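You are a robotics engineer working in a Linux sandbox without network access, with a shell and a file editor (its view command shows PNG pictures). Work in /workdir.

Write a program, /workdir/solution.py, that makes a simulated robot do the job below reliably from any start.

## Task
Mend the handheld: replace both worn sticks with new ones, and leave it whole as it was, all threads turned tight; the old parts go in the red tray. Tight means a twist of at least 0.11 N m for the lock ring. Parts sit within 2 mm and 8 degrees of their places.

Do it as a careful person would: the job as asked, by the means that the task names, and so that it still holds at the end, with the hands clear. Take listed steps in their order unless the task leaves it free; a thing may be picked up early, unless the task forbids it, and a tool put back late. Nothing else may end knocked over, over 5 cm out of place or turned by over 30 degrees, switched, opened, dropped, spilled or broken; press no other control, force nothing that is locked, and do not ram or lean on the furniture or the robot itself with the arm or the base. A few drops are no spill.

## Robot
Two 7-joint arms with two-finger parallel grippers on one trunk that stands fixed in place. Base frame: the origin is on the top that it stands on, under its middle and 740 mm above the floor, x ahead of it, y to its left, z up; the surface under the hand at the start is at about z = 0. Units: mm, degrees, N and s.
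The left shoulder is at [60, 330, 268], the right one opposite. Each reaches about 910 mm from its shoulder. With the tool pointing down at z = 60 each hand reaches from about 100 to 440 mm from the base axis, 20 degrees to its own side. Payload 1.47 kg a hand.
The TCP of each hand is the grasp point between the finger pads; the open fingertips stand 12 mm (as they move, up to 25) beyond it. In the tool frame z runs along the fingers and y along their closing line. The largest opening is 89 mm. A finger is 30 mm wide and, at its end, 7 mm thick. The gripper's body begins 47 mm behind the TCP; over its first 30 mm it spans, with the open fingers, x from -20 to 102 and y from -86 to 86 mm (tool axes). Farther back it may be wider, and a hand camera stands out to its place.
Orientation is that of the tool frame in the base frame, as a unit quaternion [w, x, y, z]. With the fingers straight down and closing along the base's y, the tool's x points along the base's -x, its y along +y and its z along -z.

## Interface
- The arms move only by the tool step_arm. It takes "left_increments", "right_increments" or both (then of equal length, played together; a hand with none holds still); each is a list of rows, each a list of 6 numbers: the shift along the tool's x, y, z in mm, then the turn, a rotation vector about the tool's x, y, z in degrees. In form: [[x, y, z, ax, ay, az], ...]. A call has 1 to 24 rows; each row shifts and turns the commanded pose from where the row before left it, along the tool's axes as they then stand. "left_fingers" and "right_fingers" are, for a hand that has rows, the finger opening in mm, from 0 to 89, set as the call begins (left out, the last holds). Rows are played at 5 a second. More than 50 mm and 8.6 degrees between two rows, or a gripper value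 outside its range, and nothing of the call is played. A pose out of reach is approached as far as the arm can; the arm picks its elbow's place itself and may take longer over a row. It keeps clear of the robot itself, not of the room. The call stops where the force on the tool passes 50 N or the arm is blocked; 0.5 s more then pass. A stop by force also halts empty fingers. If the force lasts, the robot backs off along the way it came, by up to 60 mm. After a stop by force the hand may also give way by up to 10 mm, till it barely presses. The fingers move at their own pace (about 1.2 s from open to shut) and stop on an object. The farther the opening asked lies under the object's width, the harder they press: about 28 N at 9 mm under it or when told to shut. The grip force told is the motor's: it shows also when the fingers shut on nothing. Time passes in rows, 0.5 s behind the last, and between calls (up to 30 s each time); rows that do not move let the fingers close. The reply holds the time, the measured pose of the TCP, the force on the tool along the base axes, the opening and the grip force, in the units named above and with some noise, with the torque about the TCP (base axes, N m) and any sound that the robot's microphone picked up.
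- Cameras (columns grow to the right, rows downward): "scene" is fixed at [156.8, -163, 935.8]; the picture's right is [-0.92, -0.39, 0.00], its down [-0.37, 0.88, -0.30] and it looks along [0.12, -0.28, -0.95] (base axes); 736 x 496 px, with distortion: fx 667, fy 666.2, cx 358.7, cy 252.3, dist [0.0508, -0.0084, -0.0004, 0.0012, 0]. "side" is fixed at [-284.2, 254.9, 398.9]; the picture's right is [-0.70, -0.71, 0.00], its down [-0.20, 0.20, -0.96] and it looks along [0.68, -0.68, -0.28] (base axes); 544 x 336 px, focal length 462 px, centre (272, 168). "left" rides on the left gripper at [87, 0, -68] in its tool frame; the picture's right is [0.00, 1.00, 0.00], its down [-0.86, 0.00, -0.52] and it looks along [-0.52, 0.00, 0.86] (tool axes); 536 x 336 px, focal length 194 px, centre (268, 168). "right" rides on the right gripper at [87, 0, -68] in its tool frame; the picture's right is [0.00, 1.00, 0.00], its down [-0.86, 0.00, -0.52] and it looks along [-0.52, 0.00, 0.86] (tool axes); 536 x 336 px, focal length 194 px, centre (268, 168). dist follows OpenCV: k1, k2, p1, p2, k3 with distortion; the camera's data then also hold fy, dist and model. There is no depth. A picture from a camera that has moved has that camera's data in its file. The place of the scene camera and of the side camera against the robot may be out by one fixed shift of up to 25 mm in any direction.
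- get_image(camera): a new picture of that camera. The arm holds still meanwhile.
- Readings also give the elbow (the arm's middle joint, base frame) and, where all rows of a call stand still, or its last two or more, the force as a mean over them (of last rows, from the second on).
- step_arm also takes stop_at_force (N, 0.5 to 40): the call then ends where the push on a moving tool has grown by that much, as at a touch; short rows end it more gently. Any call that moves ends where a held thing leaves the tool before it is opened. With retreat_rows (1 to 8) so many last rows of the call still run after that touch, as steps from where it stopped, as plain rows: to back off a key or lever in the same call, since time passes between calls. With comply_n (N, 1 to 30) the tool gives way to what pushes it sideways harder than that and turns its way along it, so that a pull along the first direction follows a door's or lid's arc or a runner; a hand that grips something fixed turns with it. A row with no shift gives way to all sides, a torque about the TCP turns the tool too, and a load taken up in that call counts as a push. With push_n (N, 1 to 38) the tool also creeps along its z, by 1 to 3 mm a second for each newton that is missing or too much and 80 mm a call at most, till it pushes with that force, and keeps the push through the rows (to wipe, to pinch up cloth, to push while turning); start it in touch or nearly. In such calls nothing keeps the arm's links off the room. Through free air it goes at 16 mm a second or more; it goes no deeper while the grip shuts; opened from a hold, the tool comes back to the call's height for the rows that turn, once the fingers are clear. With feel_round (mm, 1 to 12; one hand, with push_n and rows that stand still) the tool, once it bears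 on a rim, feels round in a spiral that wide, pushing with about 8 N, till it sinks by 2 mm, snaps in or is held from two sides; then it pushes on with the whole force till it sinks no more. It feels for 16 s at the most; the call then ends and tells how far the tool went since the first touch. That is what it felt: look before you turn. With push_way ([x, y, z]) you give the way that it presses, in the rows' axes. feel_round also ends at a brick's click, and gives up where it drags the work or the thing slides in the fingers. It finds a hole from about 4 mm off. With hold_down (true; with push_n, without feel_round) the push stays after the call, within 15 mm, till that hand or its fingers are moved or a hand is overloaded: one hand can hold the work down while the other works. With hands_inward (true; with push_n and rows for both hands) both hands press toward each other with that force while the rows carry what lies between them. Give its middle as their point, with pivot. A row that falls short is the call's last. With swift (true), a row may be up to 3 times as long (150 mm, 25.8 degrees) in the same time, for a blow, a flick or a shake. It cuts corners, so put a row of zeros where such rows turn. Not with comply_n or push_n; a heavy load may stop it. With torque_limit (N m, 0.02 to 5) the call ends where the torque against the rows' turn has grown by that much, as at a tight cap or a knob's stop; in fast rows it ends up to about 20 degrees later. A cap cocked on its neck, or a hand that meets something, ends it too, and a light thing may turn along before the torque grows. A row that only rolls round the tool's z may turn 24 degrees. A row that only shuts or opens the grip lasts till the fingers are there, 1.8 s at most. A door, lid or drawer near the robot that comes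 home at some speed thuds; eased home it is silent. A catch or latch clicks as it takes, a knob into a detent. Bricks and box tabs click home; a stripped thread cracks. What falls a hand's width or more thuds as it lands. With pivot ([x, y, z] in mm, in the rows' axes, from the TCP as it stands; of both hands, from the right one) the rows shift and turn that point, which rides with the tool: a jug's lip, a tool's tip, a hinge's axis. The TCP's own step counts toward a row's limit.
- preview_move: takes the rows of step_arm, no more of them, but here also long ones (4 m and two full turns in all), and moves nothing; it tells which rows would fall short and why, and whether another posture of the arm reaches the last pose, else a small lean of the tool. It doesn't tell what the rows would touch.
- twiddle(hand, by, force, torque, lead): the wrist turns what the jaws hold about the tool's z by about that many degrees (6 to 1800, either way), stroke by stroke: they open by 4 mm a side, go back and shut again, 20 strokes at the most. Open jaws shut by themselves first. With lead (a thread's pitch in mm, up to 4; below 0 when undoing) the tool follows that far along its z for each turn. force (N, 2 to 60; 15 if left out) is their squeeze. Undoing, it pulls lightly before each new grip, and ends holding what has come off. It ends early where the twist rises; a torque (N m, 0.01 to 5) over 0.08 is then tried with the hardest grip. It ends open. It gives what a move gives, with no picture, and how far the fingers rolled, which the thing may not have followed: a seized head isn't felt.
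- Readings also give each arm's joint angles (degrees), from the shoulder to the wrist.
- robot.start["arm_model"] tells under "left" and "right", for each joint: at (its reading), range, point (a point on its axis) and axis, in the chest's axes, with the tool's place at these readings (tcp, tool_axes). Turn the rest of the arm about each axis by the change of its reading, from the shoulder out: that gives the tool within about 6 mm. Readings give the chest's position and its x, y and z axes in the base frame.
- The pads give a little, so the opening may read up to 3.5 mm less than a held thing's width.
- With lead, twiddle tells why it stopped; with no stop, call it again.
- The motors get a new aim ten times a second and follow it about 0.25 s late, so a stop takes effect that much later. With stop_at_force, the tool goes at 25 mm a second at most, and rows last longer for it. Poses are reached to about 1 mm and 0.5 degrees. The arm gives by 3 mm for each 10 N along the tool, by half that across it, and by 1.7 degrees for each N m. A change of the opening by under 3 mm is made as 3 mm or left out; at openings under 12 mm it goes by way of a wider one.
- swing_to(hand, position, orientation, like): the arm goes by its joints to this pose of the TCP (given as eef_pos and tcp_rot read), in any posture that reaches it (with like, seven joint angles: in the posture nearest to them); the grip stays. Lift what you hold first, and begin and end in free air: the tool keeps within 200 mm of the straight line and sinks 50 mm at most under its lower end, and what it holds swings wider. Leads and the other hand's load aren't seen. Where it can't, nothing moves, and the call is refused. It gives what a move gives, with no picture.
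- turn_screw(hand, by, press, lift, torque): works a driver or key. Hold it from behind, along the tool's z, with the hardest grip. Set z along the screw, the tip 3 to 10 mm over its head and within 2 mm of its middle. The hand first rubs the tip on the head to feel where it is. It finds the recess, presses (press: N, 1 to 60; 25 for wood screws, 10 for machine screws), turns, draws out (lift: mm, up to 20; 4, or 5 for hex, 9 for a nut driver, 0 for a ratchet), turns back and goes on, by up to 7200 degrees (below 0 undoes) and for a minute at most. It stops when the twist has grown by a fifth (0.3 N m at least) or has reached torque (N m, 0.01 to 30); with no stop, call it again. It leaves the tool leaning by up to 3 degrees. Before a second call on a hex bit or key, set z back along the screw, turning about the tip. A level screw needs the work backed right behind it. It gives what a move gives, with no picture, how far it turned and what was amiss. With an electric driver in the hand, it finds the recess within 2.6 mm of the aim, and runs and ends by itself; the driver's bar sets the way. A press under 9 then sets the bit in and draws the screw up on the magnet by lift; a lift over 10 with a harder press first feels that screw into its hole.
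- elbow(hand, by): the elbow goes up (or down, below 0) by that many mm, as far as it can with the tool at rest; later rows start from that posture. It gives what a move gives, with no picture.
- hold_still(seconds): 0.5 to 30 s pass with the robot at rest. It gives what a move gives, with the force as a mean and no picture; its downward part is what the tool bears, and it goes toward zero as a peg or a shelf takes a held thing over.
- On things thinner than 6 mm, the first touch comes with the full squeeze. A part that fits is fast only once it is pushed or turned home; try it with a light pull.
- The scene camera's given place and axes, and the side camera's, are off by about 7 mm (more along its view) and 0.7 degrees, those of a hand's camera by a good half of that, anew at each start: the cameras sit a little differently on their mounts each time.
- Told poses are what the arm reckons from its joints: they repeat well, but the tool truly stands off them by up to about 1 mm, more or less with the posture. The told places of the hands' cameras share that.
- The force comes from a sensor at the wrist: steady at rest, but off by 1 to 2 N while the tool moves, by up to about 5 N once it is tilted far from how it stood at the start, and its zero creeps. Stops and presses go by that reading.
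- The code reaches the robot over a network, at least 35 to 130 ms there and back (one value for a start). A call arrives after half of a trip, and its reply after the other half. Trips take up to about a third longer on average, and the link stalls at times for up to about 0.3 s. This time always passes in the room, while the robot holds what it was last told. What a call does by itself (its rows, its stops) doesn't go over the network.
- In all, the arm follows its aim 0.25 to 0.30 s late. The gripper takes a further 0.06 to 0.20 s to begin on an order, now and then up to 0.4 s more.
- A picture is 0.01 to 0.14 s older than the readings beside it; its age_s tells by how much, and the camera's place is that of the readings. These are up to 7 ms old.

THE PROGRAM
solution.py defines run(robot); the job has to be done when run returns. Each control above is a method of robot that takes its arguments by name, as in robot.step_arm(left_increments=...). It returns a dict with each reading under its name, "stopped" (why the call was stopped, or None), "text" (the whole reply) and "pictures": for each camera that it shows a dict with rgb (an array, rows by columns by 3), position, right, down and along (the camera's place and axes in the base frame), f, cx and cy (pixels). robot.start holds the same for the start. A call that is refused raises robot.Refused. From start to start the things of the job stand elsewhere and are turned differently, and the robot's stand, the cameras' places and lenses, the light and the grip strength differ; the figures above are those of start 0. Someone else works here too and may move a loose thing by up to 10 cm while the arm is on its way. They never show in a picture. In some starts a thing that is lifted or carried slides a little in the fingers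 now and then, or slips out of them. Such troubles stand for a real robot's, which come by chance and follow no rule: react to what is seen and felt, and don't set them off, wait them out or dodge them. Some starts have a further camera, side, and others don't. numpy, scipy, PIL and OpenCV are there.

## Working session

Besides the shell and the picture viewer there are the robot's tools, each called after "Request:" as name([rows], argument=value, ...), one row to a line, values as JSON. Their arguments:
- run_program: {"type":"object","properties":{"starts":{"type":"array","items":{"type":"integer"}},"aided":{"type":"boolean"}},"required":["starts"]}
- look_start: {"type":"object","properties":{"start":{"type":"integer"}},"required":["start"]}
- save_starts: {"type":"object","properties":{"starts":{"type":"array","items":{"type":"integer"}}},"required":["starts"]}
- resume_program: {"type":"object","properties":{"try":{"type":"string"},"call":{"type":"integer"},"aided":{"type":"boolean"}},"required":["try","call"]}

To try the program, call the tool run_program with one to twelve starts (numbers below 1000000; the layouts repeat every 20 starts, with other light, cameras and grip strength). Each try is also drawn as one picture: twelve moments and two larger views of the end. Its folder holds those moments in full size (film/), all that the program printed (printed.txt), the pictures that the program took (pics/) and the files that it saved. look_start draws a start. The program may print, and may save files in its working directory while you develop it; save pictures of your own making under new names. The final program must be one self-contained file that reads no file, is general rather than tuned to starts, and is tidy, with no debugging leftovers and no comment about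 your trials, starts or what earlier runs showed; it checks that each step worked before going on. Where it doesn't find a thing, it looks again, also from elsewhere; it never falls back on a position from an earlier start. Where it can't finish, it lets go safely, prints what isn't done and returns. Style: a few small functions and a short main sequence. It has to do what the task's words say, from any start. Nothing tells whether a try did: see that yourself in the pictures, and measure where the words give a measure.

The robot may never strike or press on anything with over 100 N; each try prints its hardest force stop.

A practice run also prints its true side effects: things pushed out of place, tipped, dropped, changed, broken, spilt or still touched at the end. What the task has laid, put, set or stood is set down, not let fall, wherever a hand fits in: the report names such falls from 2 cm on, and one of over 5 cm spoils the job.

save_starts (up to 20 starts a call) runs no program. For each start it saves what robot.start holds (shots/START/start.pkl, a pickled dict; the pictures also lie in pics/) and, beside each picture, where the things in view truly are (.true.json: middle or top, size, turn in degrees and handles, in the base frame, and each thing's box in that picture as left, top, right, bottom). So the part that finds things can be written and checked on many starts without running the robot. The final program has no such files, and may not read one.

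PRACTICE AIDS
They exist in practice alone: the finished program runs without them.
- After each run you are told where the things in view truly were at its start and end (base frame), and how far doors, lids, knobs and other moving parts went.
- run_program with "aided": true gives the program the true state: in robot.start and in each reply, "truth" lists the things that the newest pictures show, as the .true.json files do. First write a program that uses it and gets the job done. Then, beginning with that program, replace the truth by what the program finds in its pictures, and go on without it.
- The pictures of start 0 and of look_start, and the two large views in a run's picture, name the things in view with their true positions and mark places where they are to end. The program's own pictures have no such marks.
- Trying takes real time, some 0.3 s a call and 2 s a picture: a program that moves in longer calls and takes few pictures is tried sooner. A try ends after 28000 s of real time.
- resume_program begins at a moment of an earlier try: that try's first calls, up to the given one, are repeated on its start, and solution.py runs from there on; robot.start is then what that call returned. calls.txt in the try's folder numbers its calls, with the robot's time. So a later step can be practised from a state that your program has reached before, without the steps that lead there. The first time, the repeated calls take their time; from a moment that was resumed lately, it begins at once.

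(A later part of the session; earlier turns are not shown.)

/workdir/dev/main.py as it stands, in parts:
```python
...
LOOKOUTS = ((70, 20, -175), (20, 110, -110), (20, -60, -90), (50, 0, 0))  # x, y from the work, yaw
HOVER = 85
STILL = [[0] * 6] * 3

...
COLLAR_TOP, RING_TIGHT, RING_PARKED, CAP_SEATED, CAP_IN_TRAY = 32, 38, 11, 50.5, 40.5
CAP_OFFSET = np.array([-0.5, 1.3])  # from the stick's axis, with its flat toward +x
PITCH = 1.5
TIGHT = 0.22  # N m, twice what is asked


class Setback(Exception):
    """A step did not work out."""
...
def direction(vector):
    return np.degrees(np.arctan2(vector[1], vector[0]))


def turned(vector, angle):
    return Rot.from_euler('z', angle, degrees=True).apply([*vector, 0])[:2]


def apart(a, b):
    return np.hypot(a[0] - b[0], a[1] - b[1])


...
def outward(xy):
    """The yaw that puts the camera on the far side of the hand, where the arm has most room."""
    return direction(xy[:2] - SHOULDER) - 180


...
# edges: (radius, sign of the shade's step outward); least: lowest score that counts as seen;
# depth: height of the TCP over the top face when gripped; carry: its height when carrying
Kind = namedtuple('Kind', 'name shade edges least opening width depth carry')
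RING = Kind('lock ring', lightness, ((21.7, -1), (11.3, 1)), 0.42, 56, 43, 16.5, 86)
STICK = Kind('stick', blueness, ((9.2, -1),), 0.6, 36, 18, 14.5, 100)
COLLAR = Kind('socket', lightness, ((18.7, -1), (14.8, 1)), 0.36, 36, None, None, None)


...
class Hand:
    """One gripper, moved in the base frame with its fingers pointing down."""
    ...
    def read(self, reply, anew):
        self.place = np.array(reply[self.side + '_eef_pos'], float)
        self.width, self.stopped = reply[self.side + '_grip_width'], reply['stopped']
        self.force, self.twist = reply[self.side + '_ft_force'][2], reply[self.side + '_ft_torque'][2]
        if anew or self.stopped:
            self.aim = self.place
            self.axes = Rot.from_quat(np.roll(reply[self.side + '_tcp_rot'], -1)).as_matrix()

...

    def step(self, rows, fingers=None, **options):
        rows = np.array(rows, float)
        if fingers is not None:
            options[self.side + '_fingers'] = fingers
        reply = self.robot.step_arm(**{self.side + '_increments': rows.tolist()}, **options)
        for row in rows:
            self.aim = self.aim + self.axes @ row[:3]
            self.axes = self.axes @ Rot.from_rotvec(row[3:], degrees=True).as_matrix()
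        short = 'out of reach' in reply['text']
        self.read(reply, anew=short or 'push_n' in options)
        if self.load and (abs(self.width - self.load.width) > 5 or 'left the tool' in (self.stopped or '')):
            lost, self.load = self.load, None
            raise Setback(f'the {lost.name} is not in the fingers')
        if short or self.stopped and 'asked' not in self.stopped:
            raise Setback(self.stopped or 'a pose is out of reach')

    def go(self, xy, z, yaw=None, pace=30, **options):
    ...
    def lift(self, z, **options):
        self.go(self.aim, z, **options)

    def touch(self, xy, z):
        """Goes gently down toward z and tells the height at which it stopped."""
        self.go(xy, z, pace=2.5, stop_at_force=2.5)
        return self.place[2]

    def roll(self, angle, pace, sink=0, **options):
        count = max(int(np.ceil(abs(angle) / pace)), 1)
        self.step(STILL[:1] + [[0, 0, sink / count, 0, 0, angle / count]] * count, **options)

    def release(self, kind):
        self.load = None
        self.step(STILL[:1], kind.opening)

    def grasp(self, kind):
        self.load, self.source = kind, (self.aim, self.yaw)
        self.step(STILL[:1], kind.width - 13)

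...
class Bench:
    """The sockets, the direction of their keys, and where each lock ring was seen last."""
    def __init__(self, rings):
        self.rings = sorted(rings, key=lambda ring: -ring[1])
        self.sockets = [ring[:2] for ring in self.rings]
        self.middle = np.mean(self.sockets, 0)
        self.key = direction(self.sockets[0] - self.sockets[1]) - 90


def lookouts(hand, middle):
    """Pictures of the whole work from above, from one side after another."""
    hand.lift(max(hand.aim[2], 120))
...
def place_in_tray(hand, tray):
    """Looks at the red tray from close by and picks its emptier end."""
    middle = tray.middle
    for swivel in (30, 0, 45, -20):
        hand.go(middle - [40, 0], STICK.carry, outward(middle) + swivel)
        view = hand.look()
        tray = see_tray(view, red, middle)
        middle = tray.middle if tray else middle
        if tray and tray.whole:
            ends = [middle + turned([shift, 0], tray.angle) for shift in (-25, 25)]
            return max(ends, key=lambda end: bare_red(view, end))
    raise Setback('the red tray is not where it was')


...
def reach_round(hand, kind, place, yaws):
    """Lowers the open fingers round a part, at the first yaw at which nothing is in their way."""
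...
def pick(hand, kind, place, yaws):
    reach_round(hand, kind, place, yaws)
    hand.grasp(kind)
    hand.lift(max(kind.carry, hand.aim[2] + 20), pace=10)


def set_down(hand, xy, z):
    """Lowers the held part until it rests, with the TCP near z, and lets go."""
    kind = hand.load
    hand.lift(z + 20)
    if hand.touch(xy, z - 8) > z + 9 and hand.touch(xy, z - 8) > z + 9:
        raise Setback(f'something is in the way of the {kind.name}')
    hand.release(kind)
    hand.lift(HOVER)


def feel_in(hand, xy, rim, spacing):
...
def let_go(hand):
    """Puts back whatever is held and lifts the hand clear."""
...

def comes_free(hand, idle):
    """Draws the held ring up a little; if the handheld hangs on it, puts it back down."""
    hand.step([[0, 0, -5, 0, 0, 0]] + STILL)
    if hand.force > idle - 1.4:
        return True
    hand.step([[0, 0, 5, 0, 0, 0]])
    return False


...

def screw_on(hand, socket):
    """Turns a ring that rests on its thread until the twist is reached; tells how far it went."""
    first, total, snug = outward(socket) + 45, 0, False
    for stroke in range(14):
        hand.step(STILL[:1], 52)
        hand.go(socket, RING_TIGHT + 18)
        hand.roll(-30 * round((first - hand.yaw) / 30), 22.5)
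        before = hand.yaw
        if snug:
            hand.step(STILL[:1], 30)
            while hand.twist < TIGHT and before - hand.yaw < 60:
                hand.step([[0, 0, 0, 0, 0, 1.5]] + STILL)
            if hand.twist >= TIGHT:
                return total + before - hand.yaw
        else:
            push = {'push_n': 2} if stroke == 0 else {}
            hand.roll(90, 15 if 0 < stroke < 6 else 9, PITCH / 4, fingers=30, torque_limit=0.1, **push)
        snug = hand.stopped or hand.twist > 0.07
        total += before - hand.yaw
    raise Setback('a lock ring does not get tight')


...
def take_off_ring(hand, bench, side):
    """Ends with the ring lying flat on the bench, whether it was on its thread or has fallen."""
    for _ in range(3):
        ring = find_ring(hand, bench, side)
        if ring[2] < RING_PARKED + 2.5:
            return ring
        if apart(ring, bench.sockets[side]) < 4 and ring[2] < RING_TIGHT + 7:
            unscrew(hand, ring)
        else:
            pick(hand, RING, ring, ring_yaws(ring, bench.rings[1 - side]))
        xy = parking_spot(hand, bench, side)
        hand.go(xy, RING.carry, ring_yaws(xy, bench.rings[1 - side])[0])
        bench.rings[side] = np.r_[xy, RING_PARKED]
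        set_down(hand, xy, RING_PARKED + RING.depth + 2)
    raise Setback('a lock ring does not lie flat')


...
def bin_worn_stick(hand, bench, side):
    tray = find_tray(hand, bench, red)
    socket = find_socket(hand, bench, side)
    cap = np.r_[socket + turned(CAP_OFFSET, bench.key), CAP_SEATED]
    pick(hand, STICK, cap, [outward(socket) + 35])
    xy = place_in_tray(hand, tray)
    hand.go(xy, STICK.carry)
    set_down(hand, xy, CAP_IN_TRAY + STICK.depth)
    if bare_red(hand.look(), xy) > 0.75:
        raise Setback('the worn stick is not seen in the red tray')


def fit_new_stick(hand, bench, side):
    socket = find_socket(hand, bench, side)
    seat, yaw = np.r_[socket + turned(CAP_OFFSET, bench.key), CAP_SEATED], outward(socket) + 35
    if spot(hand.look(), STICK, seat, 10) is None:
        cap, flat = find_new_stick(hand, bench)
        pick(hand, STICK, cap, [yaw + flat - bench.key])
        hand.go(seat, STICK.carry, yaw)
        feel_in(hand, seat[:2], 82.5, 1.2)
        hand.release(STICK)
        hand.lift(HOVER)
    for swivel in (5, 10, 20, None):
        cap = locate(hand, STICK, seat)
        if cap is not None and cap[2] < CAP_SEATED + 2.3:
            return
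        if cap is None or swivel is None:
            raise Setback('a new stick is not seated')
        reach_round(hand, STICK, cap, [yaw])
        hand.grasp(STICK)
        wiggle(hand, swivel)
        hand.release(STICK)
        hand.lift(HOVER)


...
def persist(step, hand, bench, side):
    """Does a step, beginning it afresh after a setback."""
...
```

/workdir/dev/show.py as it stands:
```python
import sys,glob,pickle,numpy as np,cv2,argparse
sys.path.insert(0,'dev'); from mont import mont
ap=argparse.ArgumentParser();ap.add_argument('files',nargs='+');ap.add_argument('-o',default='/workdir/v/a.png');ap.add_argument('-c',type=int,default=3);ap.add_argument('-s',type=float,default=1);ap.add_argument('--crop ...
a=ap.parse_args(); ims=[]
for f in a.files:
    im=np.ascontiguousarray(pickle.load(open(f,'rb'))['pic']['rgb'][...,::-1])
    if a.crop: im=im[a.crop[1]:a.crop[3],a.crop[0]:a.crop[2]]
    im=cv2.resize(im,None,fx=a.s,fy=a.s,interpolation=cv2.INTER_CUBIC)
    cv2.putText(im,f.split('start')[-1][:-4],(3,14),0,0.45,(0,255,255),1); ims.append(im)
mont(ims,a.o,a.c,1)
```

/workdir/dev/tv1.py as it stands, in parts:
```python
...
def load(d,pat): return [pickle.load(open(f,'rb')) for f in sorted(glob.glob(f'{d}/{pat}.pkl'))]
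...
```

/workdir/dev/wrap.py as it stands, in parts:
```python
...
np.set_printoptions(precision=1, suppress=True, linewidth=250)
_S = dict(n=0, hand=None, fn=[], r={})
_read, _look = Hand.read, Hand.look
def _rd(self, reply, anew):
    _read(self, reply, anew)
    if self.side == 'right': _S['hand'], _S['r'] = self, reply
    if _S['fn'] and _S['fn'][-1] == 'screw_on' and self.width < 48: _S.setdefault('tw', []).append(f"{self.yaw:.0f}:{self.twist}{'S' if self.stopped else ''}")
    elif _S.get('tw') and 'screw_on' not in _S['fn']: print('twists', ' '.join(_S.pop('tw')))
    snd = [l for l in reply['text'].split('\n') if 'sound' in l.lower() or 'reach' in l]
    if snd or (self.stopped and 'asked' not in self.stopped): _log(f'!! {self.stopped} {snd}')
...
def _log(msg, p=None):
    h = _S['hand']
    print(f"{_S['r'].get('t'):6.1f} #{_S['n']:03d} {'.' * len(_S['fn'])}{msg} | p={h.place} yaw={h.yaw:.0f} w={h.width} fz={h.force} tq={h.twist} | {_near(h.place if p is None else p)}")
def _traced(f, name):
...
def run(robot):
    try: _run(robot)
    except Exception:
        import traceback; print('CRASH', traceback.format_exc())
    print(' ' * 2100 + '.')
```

```bash
cd /workdir; cp dev/main.py dev/main_v2.py; python - <<'EOF'
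import re
s=open('dev/main.py').read()
def rep(a,b):
    global s
    assert s.count(a)==1,(s.count(a),a)
    s=s.replace(a,b)
rep("""# depth: height of the TCP over the top face when gripped; carry: its height when carrying
Kind = namedtuple('Kind', 'name shade edges least opening width depth carry')
RING = Kind('lock ring', lightness, ((21.7, -1), (11.3, 1)), 0.42, 56, 43, 16.5, 86)
STICK = Kind('stick', blueness, ((9.2, -1),), 0.6, 36, 18, 14.5, 100)
COLLAR = Kind('socket', lightness, ((18.7, -1), (14.8, 1)), 0.36, 36, None, None, None)
""","""# widths: what the grip may read when it holds the part; depth: height of the TCP over the top
# face when gripped; carry: its height when carrying
Kind = namedtuple('Kind', 'name shade edges least opening widths depth carry')
RING = Kind('lock ring', lightness, ((21.7, -1), (11.3, 1)), 0.42, 56, (38, 48), 16.5, 86)
STICK = Kind('new stick', blueness, ((9.2, -1),), 0.6, 36, (13, 23), 14.5, 100)
WORN = Kind('worn stick', None, None, None, 56, (8, 45), 8, 96)
COLLAR = Kind('socket', lightness, ((18.7, -1), (14.8, 1)), 0.36, 56, None, None, None)
""")
rep("""        if self.load and (abs(self.width - self.load.width) > 5 or 'left the tool' in (self.stopped or '')):
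""","""        if self.load and (not self.holds(self.load) or 'left the tool' in (self.stopped or '')):
""")
rep("""    def step(self, rows, fingers=None, **options):
""","""    def holds(self, kind):
        return kind.widths[0] < self.width < kind.widths[1]

    def step(self, rows, fingers=None, **options):
""")
rep("self.step(STILL[:1], kind.width - 13)","self.step(STILL[:1], kind.widths[0] - 8)")
rep("""    if hand.touch(xy, z - 8) > z + 9 and hand.touch(xy, z - 8) > z + 9:""","""    if hand.touch(xy, LOWEST) > z + 9 and hand.touch(xy, LOWEST) > z + 9:""")
rep("HOVER = 85\n","HOVER, LOWEST = 85, 22\n")
rep("PITCH = 1.5\n","PITCH = 1.5\nRING_LOOSE, RING_GRIP = 52, 30  # openings between strokes and during them\n")
a=s.index("def comes_free"); b=s.index("def screw_on")
s=s[:a]+'''def comes_free(hand, idle, cap):
    """Draws the held ring up a little, centring it under the cap; if the handheld hangs on it, puts it back."""
    start = hand.aim
    hand.go(cap, start[2] + 5)
    hand.step(STILL)
    if hand.force > idle - 1.4:
        return True
    hand.go(start, start[2])
    return False


def unscrew(hand, ring, cap):
    """Turns a ring off its thread, stroke by stroke, and lifts it over the stick's cap."""
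    first, loose = outward(ring) - 45, ring[2] > RING_TIGHT + 1.7
    reach_round(hand, RING, np.r_[ring[:2], RING_TIGHT], [first + 60 * loose])
    hand.step(STILL)
    idle = hand.force
    if loose:  # at the thread's very start it jams, unless it is turned in first
        hand.roll(60, 9, fingers=RING_GRIP, torque_limit=0.1)
    for stroke in range(8 * loose, 18):  # the short first stroke makes the thread end within a stroke
        hand.roll(-90 if stroke else -30, 15, -PITCH / 4, fingers=RING_GRIP)
        if stroke >= 8:
            hand.grasp(RING)
            if comes_free(hand, idle, cap):
                return hand.lift(RING.carry, pace=6)
            hand.load = None
        hand.roll(hand.yaw - first, 22.5, hand.place[2] - RING_TIGHT - RING.depth, fingers=RING_LOOSE)
    raise Setback('a lock ring does not come off')


'''+s[b:]
rep("hand.step(STILL[:1], 52)","hand.step(STILL[:1], RING_LOOSE)")
rep("hand.step(STILL[:1], 30)","hand.step(STILL[:1], RING_GRIP)")
rep("fingers=30, torque_limit=0.1, **push","fingers=RING_GRIP, torque_limit=0.1, **push")
rep("""        if apart(ring, bench.sockets[side]) < 4 and ring[2] < RING_TIGHT + 7:
            unscrew(hand, ring)
        else:
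""","""        if apart(ring, bench.sockets[side]) < 6 and ring[2] < RING_TIGHT + 9:
            if ring[2] < RING_TIGHT + 1.7:
                bench.sockets[side] = ring[:2]
            unscrew(hand, ring, bench.cap(side))
        else:
""")
rep("""        self.key = direction(self.sockets[0] - self.sockets[1]) - 90
""","""        self.key = direction(self.sockets[0] - self.sockets[1]) - 90

    def cap(self, side):
        return np.r_[self.sockets[side] + turned(CAP_OFFSET, self.key), CAP_SEATED]
""")
rep("""    cap = np.r_[socket + turned(CAP_OFFSET, bench.key), CAP_SEATED]
    pick(hand, STICK, cap, [outward(socket) + 35])
    xy = place_in_tray(hand, tray)
    hand.go(xy, STICK.carry)
    set_down(hand, xy, CAP_IN_TRAY + STICK.depth)
""","""    pick(hand, WORN, bench.cap(side), outward(socket) + np.array([45, -45, 0]))
    xy = place_in_tray(hand, tray)
    hand.go(xy, WORN.carry)
    set_down(hand, xy, CAP_IN_TRAY + WORN.depth)
""")
rep("hand.go(middle - [40, 0], STICK.carry,","hand.go(middle - [40, 0], WORN.carry,")
rep("seat, yaw = np.r_[socket + turned(CAP_OFFSET, bench.key), CAP_SEATED], outward(socket) + 35","seat, yaw = bench.cap(side), outward(socket) + 35")
open('dev/main.py','w').write(s)

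w=open('dev/wrap.py').read()
w=w.replace("""    print(' ' * 2100 + '.')\n""","")
w=w.replace("_S = dict(","_P = print\ndef _out(*a):\n    with open('log.txt', 'a') as f: _P(*a, file=f)\ndef print(*a):\n    _out(*a); _P(*a)\n_S = dict(")
w=w.replace("print('twists'","_out('twists'").replace("""    print(f"{_S['r'].get('t'):6.1f}""","""    _out(f"{_S['r'].get('t'):6.1f}""")
open('dev/wrap.py','w').write(w)
EOF
cat dev/exp3.py; grep -n "" runs/029_start219/calls.txt | awk 'NR>95 && NR<150' | cut -c1-150
```

```text
def run(robot):
    np.set_printoptions(precision=1, suppress=True, linewidth=250)
    rd = Hand.read
    S = np.array([292.3, -170.8])
    def read(self, reply, anew):
        rd(self, reply, anew)
        tr = ' '.join(f"{x['name'][:4]}{np.array(x['centre']) - [*S, 0]}y{x['yaw']:.0f}t{x['tilt']}" for x in reply.get('truth') or [] if 'centre' in x and apart(x['centre'], S) < 25)
        print(f"{reply['t']:.1f}", self.place, round(self.yaw), 'w', self.width, 'f', reply['right_ft_force'], 'g', reply['right_grip_force'], 'tq', self.twist, reply['stopped'], tr, [l for l in reply['text'].split('\n') if 'sound' in l.lower() or 'twiddle' in l])
    Hand.read = read
    hand = Hand(robot, 'right')
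    for xy in ([292.3, -389], [292.5, -221]):
        S[:] = xy
        hand.go(S, 85, outward(S), fingers=56)
        hand.look()
        reach_round(hand, RING, np.r_[S, RING_TIGHT], [outward(S)])
        hand.step(STILL[:1], 30 if xy[1] < -300 else 10); hand.step(STILL)
        for _ in range(14): hand.step([[0, 0, 0, 0, 0, -1]] + STILL)
        hand.release(RING); hand.lift(85)
    print(' ' * 2100)
96:96 160.7 s step_arm
97:97 162.5 s step_arm
98:98 162.6 s get_image
99:99 164.2 s step_arm
100:100 164.3 s get_image
101:101 167.3 s step_arm
102:102 167.4 s get_image
103:103 168.4 s step_arm
104:104 169.2 s step_arm
105:105 171.4 s step_arm
106:106 172.8 s step_arm
107:107 174.2 s step_arm
108:108 176.4 s step_arm
109:109 176.5 s get_image
110:110 177.5 s step_arm
111:111 178.3 s step_arm
112:112 181.0 s step_arm
113:113 182.2 s step_arm
114:114 183.2 s step_arm
115:115 183.2 s get_image
116:116 184.3 s step_arm
117:117 186.3 s step_arm
118:118 186.3 s get_image
119:119 188.3 s step_arm
120:120 188.3 s get_image
121:121 191.4 s step_arm
122:122 191.4 s get_image
123:123 194.0 s step_arm
124:124 194.8 s step_arm
125:125 197.2 s step_arm
126:126 198.6 s step_arm
127:127 200.0 s step_arm
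128:128 200.8 s step_arm
129:129 201.8 s step_arm
130:130 203.5 s step_arm
131:131 203.6 s get_image
132:132 205.4 s step_arm
133:133 205.4 s get_image
134:134 208.5 s step_arm
135:135 208.5 s get_image
136:136 211.4 s step_arm
137:137 212.2 s step_arm
138:138 214.5 s step_arm
139:139 215.9 s step_arm
140:140 217.8 s step_arm
141:141 218.6 s step_arm
142:142 219.7 s step_arm
143:143 221.4 s step_arm
144:144 221.4 s get_image
145:145 223.2 s step_arm
146:146 223.3 s get_image
147:147 226.3 s step_arm
148:148 226.4 s get_image
149:149 229.0 s step_arm
```

```bash
cd /workdir; grep -E " 20[01]\.[0-9] s" runs/029_start222/calls.txt; grep survey runs/029_start222/printed.txt | cut -c1-200
cat > dev/exp4.py <<'EOF'

def run(robot):
    hand = Hand(robot, 'right')
    if hand.place[1] < -380:
        socks, hand.mount[:] = [(241.8, -170.7), (242.2, -338.9)], [-2.7, 0.5, 4.5, -0.1, 0.2, -0.2]
    else:
        socks, hand.mount[:] = [(243.2, -120.6), (242.2, -289.8)], MOUNT222
    bench = Bench([np.r_[s, 38] for s in socks])
    _S['r'] = dict(robot.start)
    try:
        persist(bin_worn_stick, hand, bench, 1)
    except Setback as e:
        print('gave up', e)
    let_go(hand)
EOF
```

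```text
127 200.9 s step_arm
128 201.7 s step_arm
129 201.8 s get_image
  25.9 #006 survey  -> ([array([ 242.4, -121.3]), array([ 243. , -290.2])], np.float64(0.21007199734802384), array([-2.4, -0.4, -5.9, -0. , -0.2, -0.1])) | p=[ 242.7 -121.1   84.5] yaw=-131 w=56.1 fz=
```

```bash
cd /workdir; sed -i 's/MOUNT222/[-2.4, -0.4, -5.9, 0, -0.2, -0.1]/' dev/exp4.py; cat dev/main.py dev/wrap.py dev/exp4.py > solution.py; python -c "import solution"
```

```text
(no output)
```

Request:
resume_program(try="029_start219", call=114, aided=true)

```text
start 219: the program ran to its end; ended at 217 s after 25 calls; force stops 0; side effects: none; picture: runs/030_start219/film.png
truly, at the start (base frame, mm): new stick middle [373.0, -160.0, 22.0], turned -97.0 degrees; new stick middle [367.0, -214.0, 22.0], turned -97.0 degrees; lock ring middle [242.0, -171.0, 33.0], turned -90.0 degrees; lock ring middle [242.0, -339.0, 33.0], turned -90.0 degrees; worn stick middle [240.0, -171.0, 32.0], turned -90.0 degrees; worn stick middle [240.0, -339.0, 32.0], turned -90.0 degrees; red tray top [351.0, -372.0, 4.0], turned 94.0 degrees; leaflet middle [527.0, -318.0, 133.0], turned -90.0 degrees; red tray middle [351.0, -372.0, 9.0], turned 94.0 degrees; blue plug middle [320.0, -4.0, 6.0], turned -180.0 degrees; drift logger middle [438.0, 102.0, 33.0], turned -90.0 degrees; red plug middle [277.0, -4.0, 6.0], turned -180.0 degrees; green tray middle [372.0, -187.0, 6.0], turned -97.0 degrees; handheld middle [230.0, -255.0, 20.0], turned -90.0 degrees; yellow plug middle [234.0, -4.0, 6.0], turned -180.0 degrees; green plug middle [191.0, -4.0, 6.0], turned -180.0 degrees
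truly, at the end (base frame, mm): new stick middle [373.0, -160.0, 22.0], turned -97.0 degrees; new stick middle [367.0, -214.0, 22.0], turned -97.0 degrees; lock ring middle [220.0, -82.0, 6.0], turned -118.0 degrees; lock ring middle [283.0, -82.0, 6.0], turned -85.0 degrees; worn stick middle [351.0, -398.0, 22.0], turned -144.0 degrees; worn stick middle [366.0, -347.0, 22.0], turned -40.0 degrees; red tray top [351.0, -372.0, 4.0], turned 94.0 degrees; red tray middle [351.0, -372.0, 9.0], turned 94.0 degrees; handheld middle [230.0, -255.0, 20.0], turned -90.0 degrees; leaflet middle [527.0, -318.0, 133.0], turned -90.0 degrees; green tray middle [372.0, -187.0, 6.0], turned -97.0 degrees; stick jig middle [438.0, 268.0, 45.0], turned -90.0 degrees; blue plug middle [320.0, -4.0, 6.0], turned -180.0 degrees; red plug middle [277.0, -4.0, 6.0], turned -180.0 degrees; yellow plug middle [234.0, -4.0, 6.0], turned -180.0 degrees; wiring chart middle [586.0, 185.0, 133.0], turned -90.0 degrees
```

Request:
resume_program(try="029_start222", call=128, aided=true)

```text
start 222: the program ran to its end; ended at 226 s after 21 calls; force stops 0; side effects: none; picture: runs/031_start222/film.png
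truly, at the start (base frame, mm): new stick middle [352.0, -82.0, 22.0], turned -71.0 degrees; new stick middle [369.0, -133.0, 22.0], turned -71.0 degrees; lock ring middle [242.0, -121.0, 33.0], turned -90.0 degrees; lock ring middle [242.0, -289.0, 33.0], turned -90.0 degrees; worn stick middle [240.0, -121.0, 32.0], turned -90.0 degrees; worn stick middle [240.0, -289.0, 32.0], turned -90.0 degrees; red tray top [394.0, -251.0, 4.0], turned 149.0 degrees; green tray middle [362.0, -107.0, 6.0], turned -71.0 degrees; blue plug middle [320.0, 46.0, 6.0], turned -180.0 degrees; handheld middle [230.0, -205.0, 20.0], turned -90.0 degrees; red plug middle [277.0, 46.0, 6.0], turned -180.0 degrees; red tray middle [394.0, -251.0, 9.0], turned 149.0 degrees; drift logger middle [438.0, 152.0, 33.0], turned -90.0 degrees; yellow plug middle [234.0, 46.0, 6.0], turned -180.0 degrees; leaflet middle [584.0, -235.0, 133.0], turned -90.0 degrees; green plug middle [191.0, 46.0, 6.0], turned -180.0 degrees
truly, at the end (base frame, mm): new stick middle [352.0, -82.0, 22.0], turned -71.0 degrees; new stick middle [369.0, -133.0, 22.0], turned -71.0 degrees; lock ring middle [220.0, -33.0, 6.0], turned -119.0 degrees; lock ring middle [284.0, -19.0, 6.0], turned -51.0 degrees; worn stick middle [415.0, -266.0, 22.0], turned -127.0 degrees; worn stick middle [366.0, -243.0, 22.0], turned -123.0 degrees; red tray top [394.0, -251.0, 4.0], turned 149.0 degrees; red tray middle [394.0, -251.0, 9.0], turned 149.0 degrees; green tray middle [362.0, -107.0, 6.0], turned -71.0 degrees; handheld middle [230.0, -204.0, 20.0], turned -90.0 degrees; leaflet middle [584.0, -235.0, 133.0], turned -90.0 degrees; blue plug middle [320.0, 46.0, 6.0], turned -180.0 degrees; red plug middle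 [277.0, 46.0, 6.0], turned -180.0 degrees; yellow plug middle [234.0, 46.0, 6.0], turned -180.0 degrees; stick jig middle [438.0, 318.0, 45.0], turned -90.0 degrees; green plug middle [191.0, 46.0, 6.0], turned -180.0 degrees
```

```bash
cd /workdir; cut -c1-190 runs/030_start219/log.txt; echo; cut -c1-190 runs/031_start222/log.txt; python dev/show.py runs/030_start219/00[3-5]*.pkl runs/031_start222/00[3-5]*.pkl -c 3 -s 1.6 --crop 120 80 420 300
```

```text
 186.2 #001 .find_tray  -> Tray(middle=array([ 350.5, -372.6]), angle=93.7313973903656, whole=True) | p=[ 311.9 -234.6  200. ] yaw=-175 w=56.5 fz=-0.2 tq=0.0 | 
 191.2 #003 .locate sock -> [ 242.4 -339.3   32.2] | p=[ 242.7 -339.    85. ] yaw=-228 w=56.5 fz=0.0 tq=0.0 | worn[  4.6 -13.7  33. ]y-106t72
 196.8 #003 ..touch  -> 68.1 | p=[ 242.4 -338.2   68.1] yaw=-138 w=56.5 fz=0.1 tq=0.01 | worn[  3.6 -14.8  34. ]y-117t78
 203.6 #003 ..touch  -> 59.1 | p=[ 242.1 -337.2   59.1] yaw=-228 w=56.5 fz=0.1 tq=0.01 | worn[  3.9 -14.8  33. ]y-107t72
 206.6 #003 .pick worn -> None | p=[ 241.7 -337.4   96.6] yaw=-228 w=23.1 fz=-0.2 tq=0.01 | worn[  5.3 -14.6  71. ]y-101t72
 209.0 #004 .place_in_tray  -> [ 348.6 -347.4] | p=[ 310.8 -372.4   95.9] yaw=-158 w=23.1 fz=-0.4 tq=0.01 | worn[15.2 -0.6 70. ]y-31t72
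 213.6 #004 ..touch  -> 49.0 | p=[ 348.7 -347.8   49. ] yaw=-159 w=23.1 fz=1.0 tq=0.0 | worn[15.3 -0.2 23. ]y-31t72
 216.0 #004 .set_down  -> None | p=[ 348.2 -347.7   84.6] yaw=-159 w=56.1 fz=-0.2 tq=0.01 | worn[17.8  0.7 22. ]y-40t77
 216.0 #005 bin_worn_stick  -> None | p=[ 348.2 -347.7   84.6] yaw=-159 w=56.1 fz=-0.2 tq=0.01 | worn[17.8  0.7 22. ]y-40t77
 216.9 #005 let_go  -> None | p=[ 348.2 -347.6   84.6] yaw=-159 w=56.1 fz=0.0 tq=0.0 | worn[17.8  0.6 22. ]y-40t77

 204.5 #001 .find_tray  -> Tray(middle=array([ 395.5, -252.2]), angle=149.2372817993164, whole=True) | p=[ 312.2 -185.7  199.7] yaw=-175 w=56.4 fz=0.0 tq=0.01 | 
 209.6 #003 .locate sock -> [ 242.3 -290.1   32.7] | p=[ 242.3 -289.7   84.4] yaw=-123 w=56.4 fz=-0.5 tq=0.03 | worn[-2.3 11.1 37. ]y-101t46
 213.5 #003 ..touch  -> 58.4 | p=[ 242.3 -288.5   58.4] yaw=-123 w=56.4 fz=0.2 tq=0.01 | worn[-2.3  9.5 37. ]y-101t46
 216.6 #003 .pick worn -> None | p=[ 241.8 -288.4   95.4] yaw=-123 w=16.7 fz=0.2 tq=0.01 | worn[ 2.2  8.4 73. ]y-101t40
 217.9 #004 .place_in_tray  -> [ 373.9 -239.7] | p=[ 356.4 -251.7   95.1] yaw=-137 w=16.7 fz=-0.2 tq=0.01 | worn[ 4.6  6.7 73. ]y-116t40
 222.3 #004 ..touch  -> 48.6 | p=[ 374.6 -239.2   48.6] yaw=-137 w=16.7 fz=1.5 tq=0.01 | worn[ 4.4  6.2 27. ]y-116t40
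 225.0 #004 .set_down  -> None | p=[ 373.6 -239.6   84.8] yaw=-137 w=55.5 fz=0.0 tq=0.01 | worn[-7.6 -3.4 22. ]y-123t0
 225.0 #005 bin_worn_stick  -> None | p=[ 373.6 -239.6   84.8] yaw=-137 w=55.5 fz=0.0 tq=0.01 | worn[-7.6 -3.4 22. ]y-123t0
 225.9 #005 let_go  -> None | p=[ 373.7 -239.6   84.4] yaw=-137 w=55.5 fz=-0.3 tq=0.01 | worn[-7.7 -3.4 22. ]y-123t0
```

View /workdir/v/a.png

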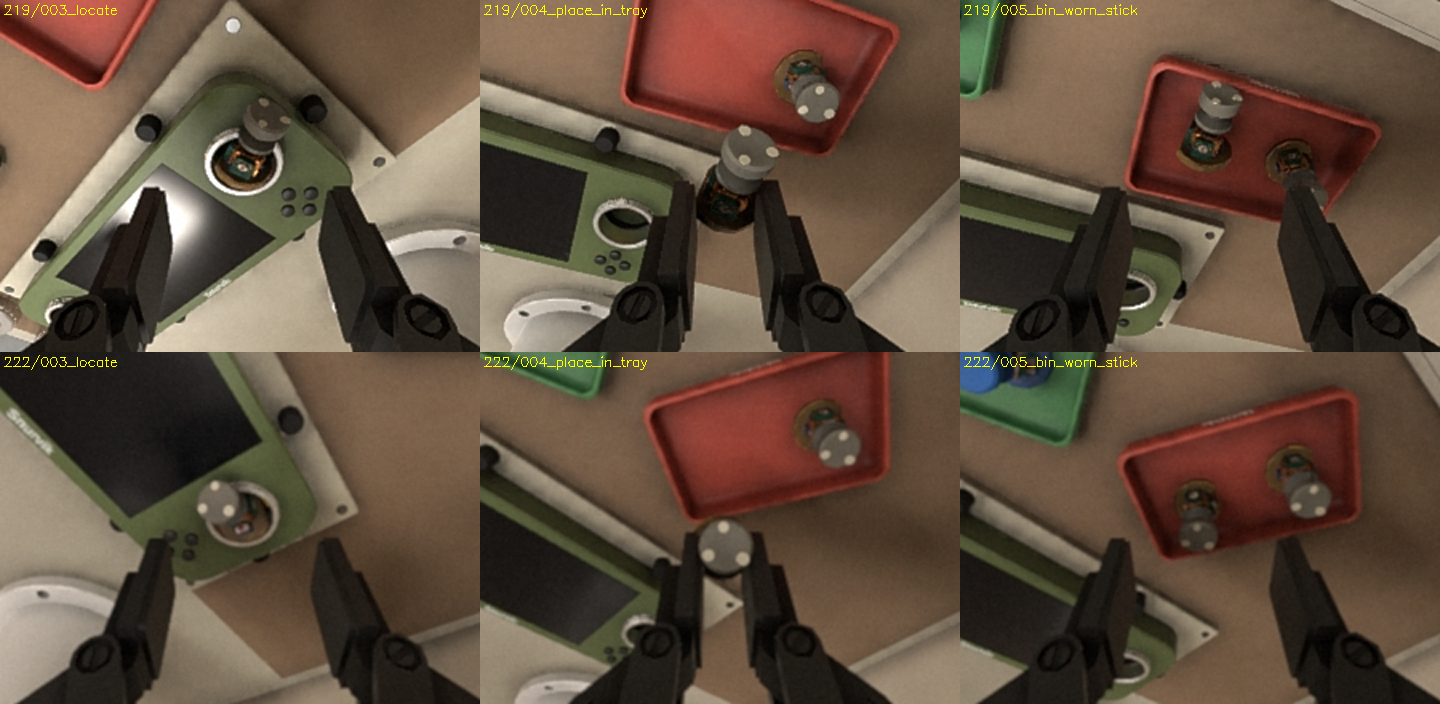

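```bash
cd /workdir; python - <<'EOF'
s=open('dev/main.py').read()
def rep(a,b,n=1):
    global s
    assert s.count(a)==n,(s.count(a),a)
    s=s.replace(a,b)
rep("""    def release(self, kind):
        self.load = None
        self.step(STILL[:1], kind.opening)
""","""    def release(self):
        self.load = None
        self.step(STILL[:1], min(self.width + 18, RING.opening))
""")
rep("""    kind = hand.load
    hand.lift(z + 20)""","""    hand.lift(z + 20)""")
rep("raise Setback(f'something is in the way of the {kind.name}')","raise Setback(f'something is in the way of the {hand.load.name}')")
rep("""        hand.release(kind)
    elif hand.width < 52 and hand.aim[2] < HOVER - 5:
        hand.release(RING if hand.width > 39 else STICK)
""","""    if hand.width < RING_LOOSE:
        hand.release()
""")
for k in ('kind','RING','STICK'): s=s.replace(f'hand.release({k})','hand.release()')
open('dev/main.py','w').write(s)
EOF
grep -n "release" dev/main.py; cat dev/main.py dev/wrap.py > solution.py; python -c "import solution"
```

```text
238:    def release(self):
310:    hand.release()
506:    hand.release()
531:        hand.release()
643:        hand.release()
654:        hand.release()
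667:    hand.release()
```

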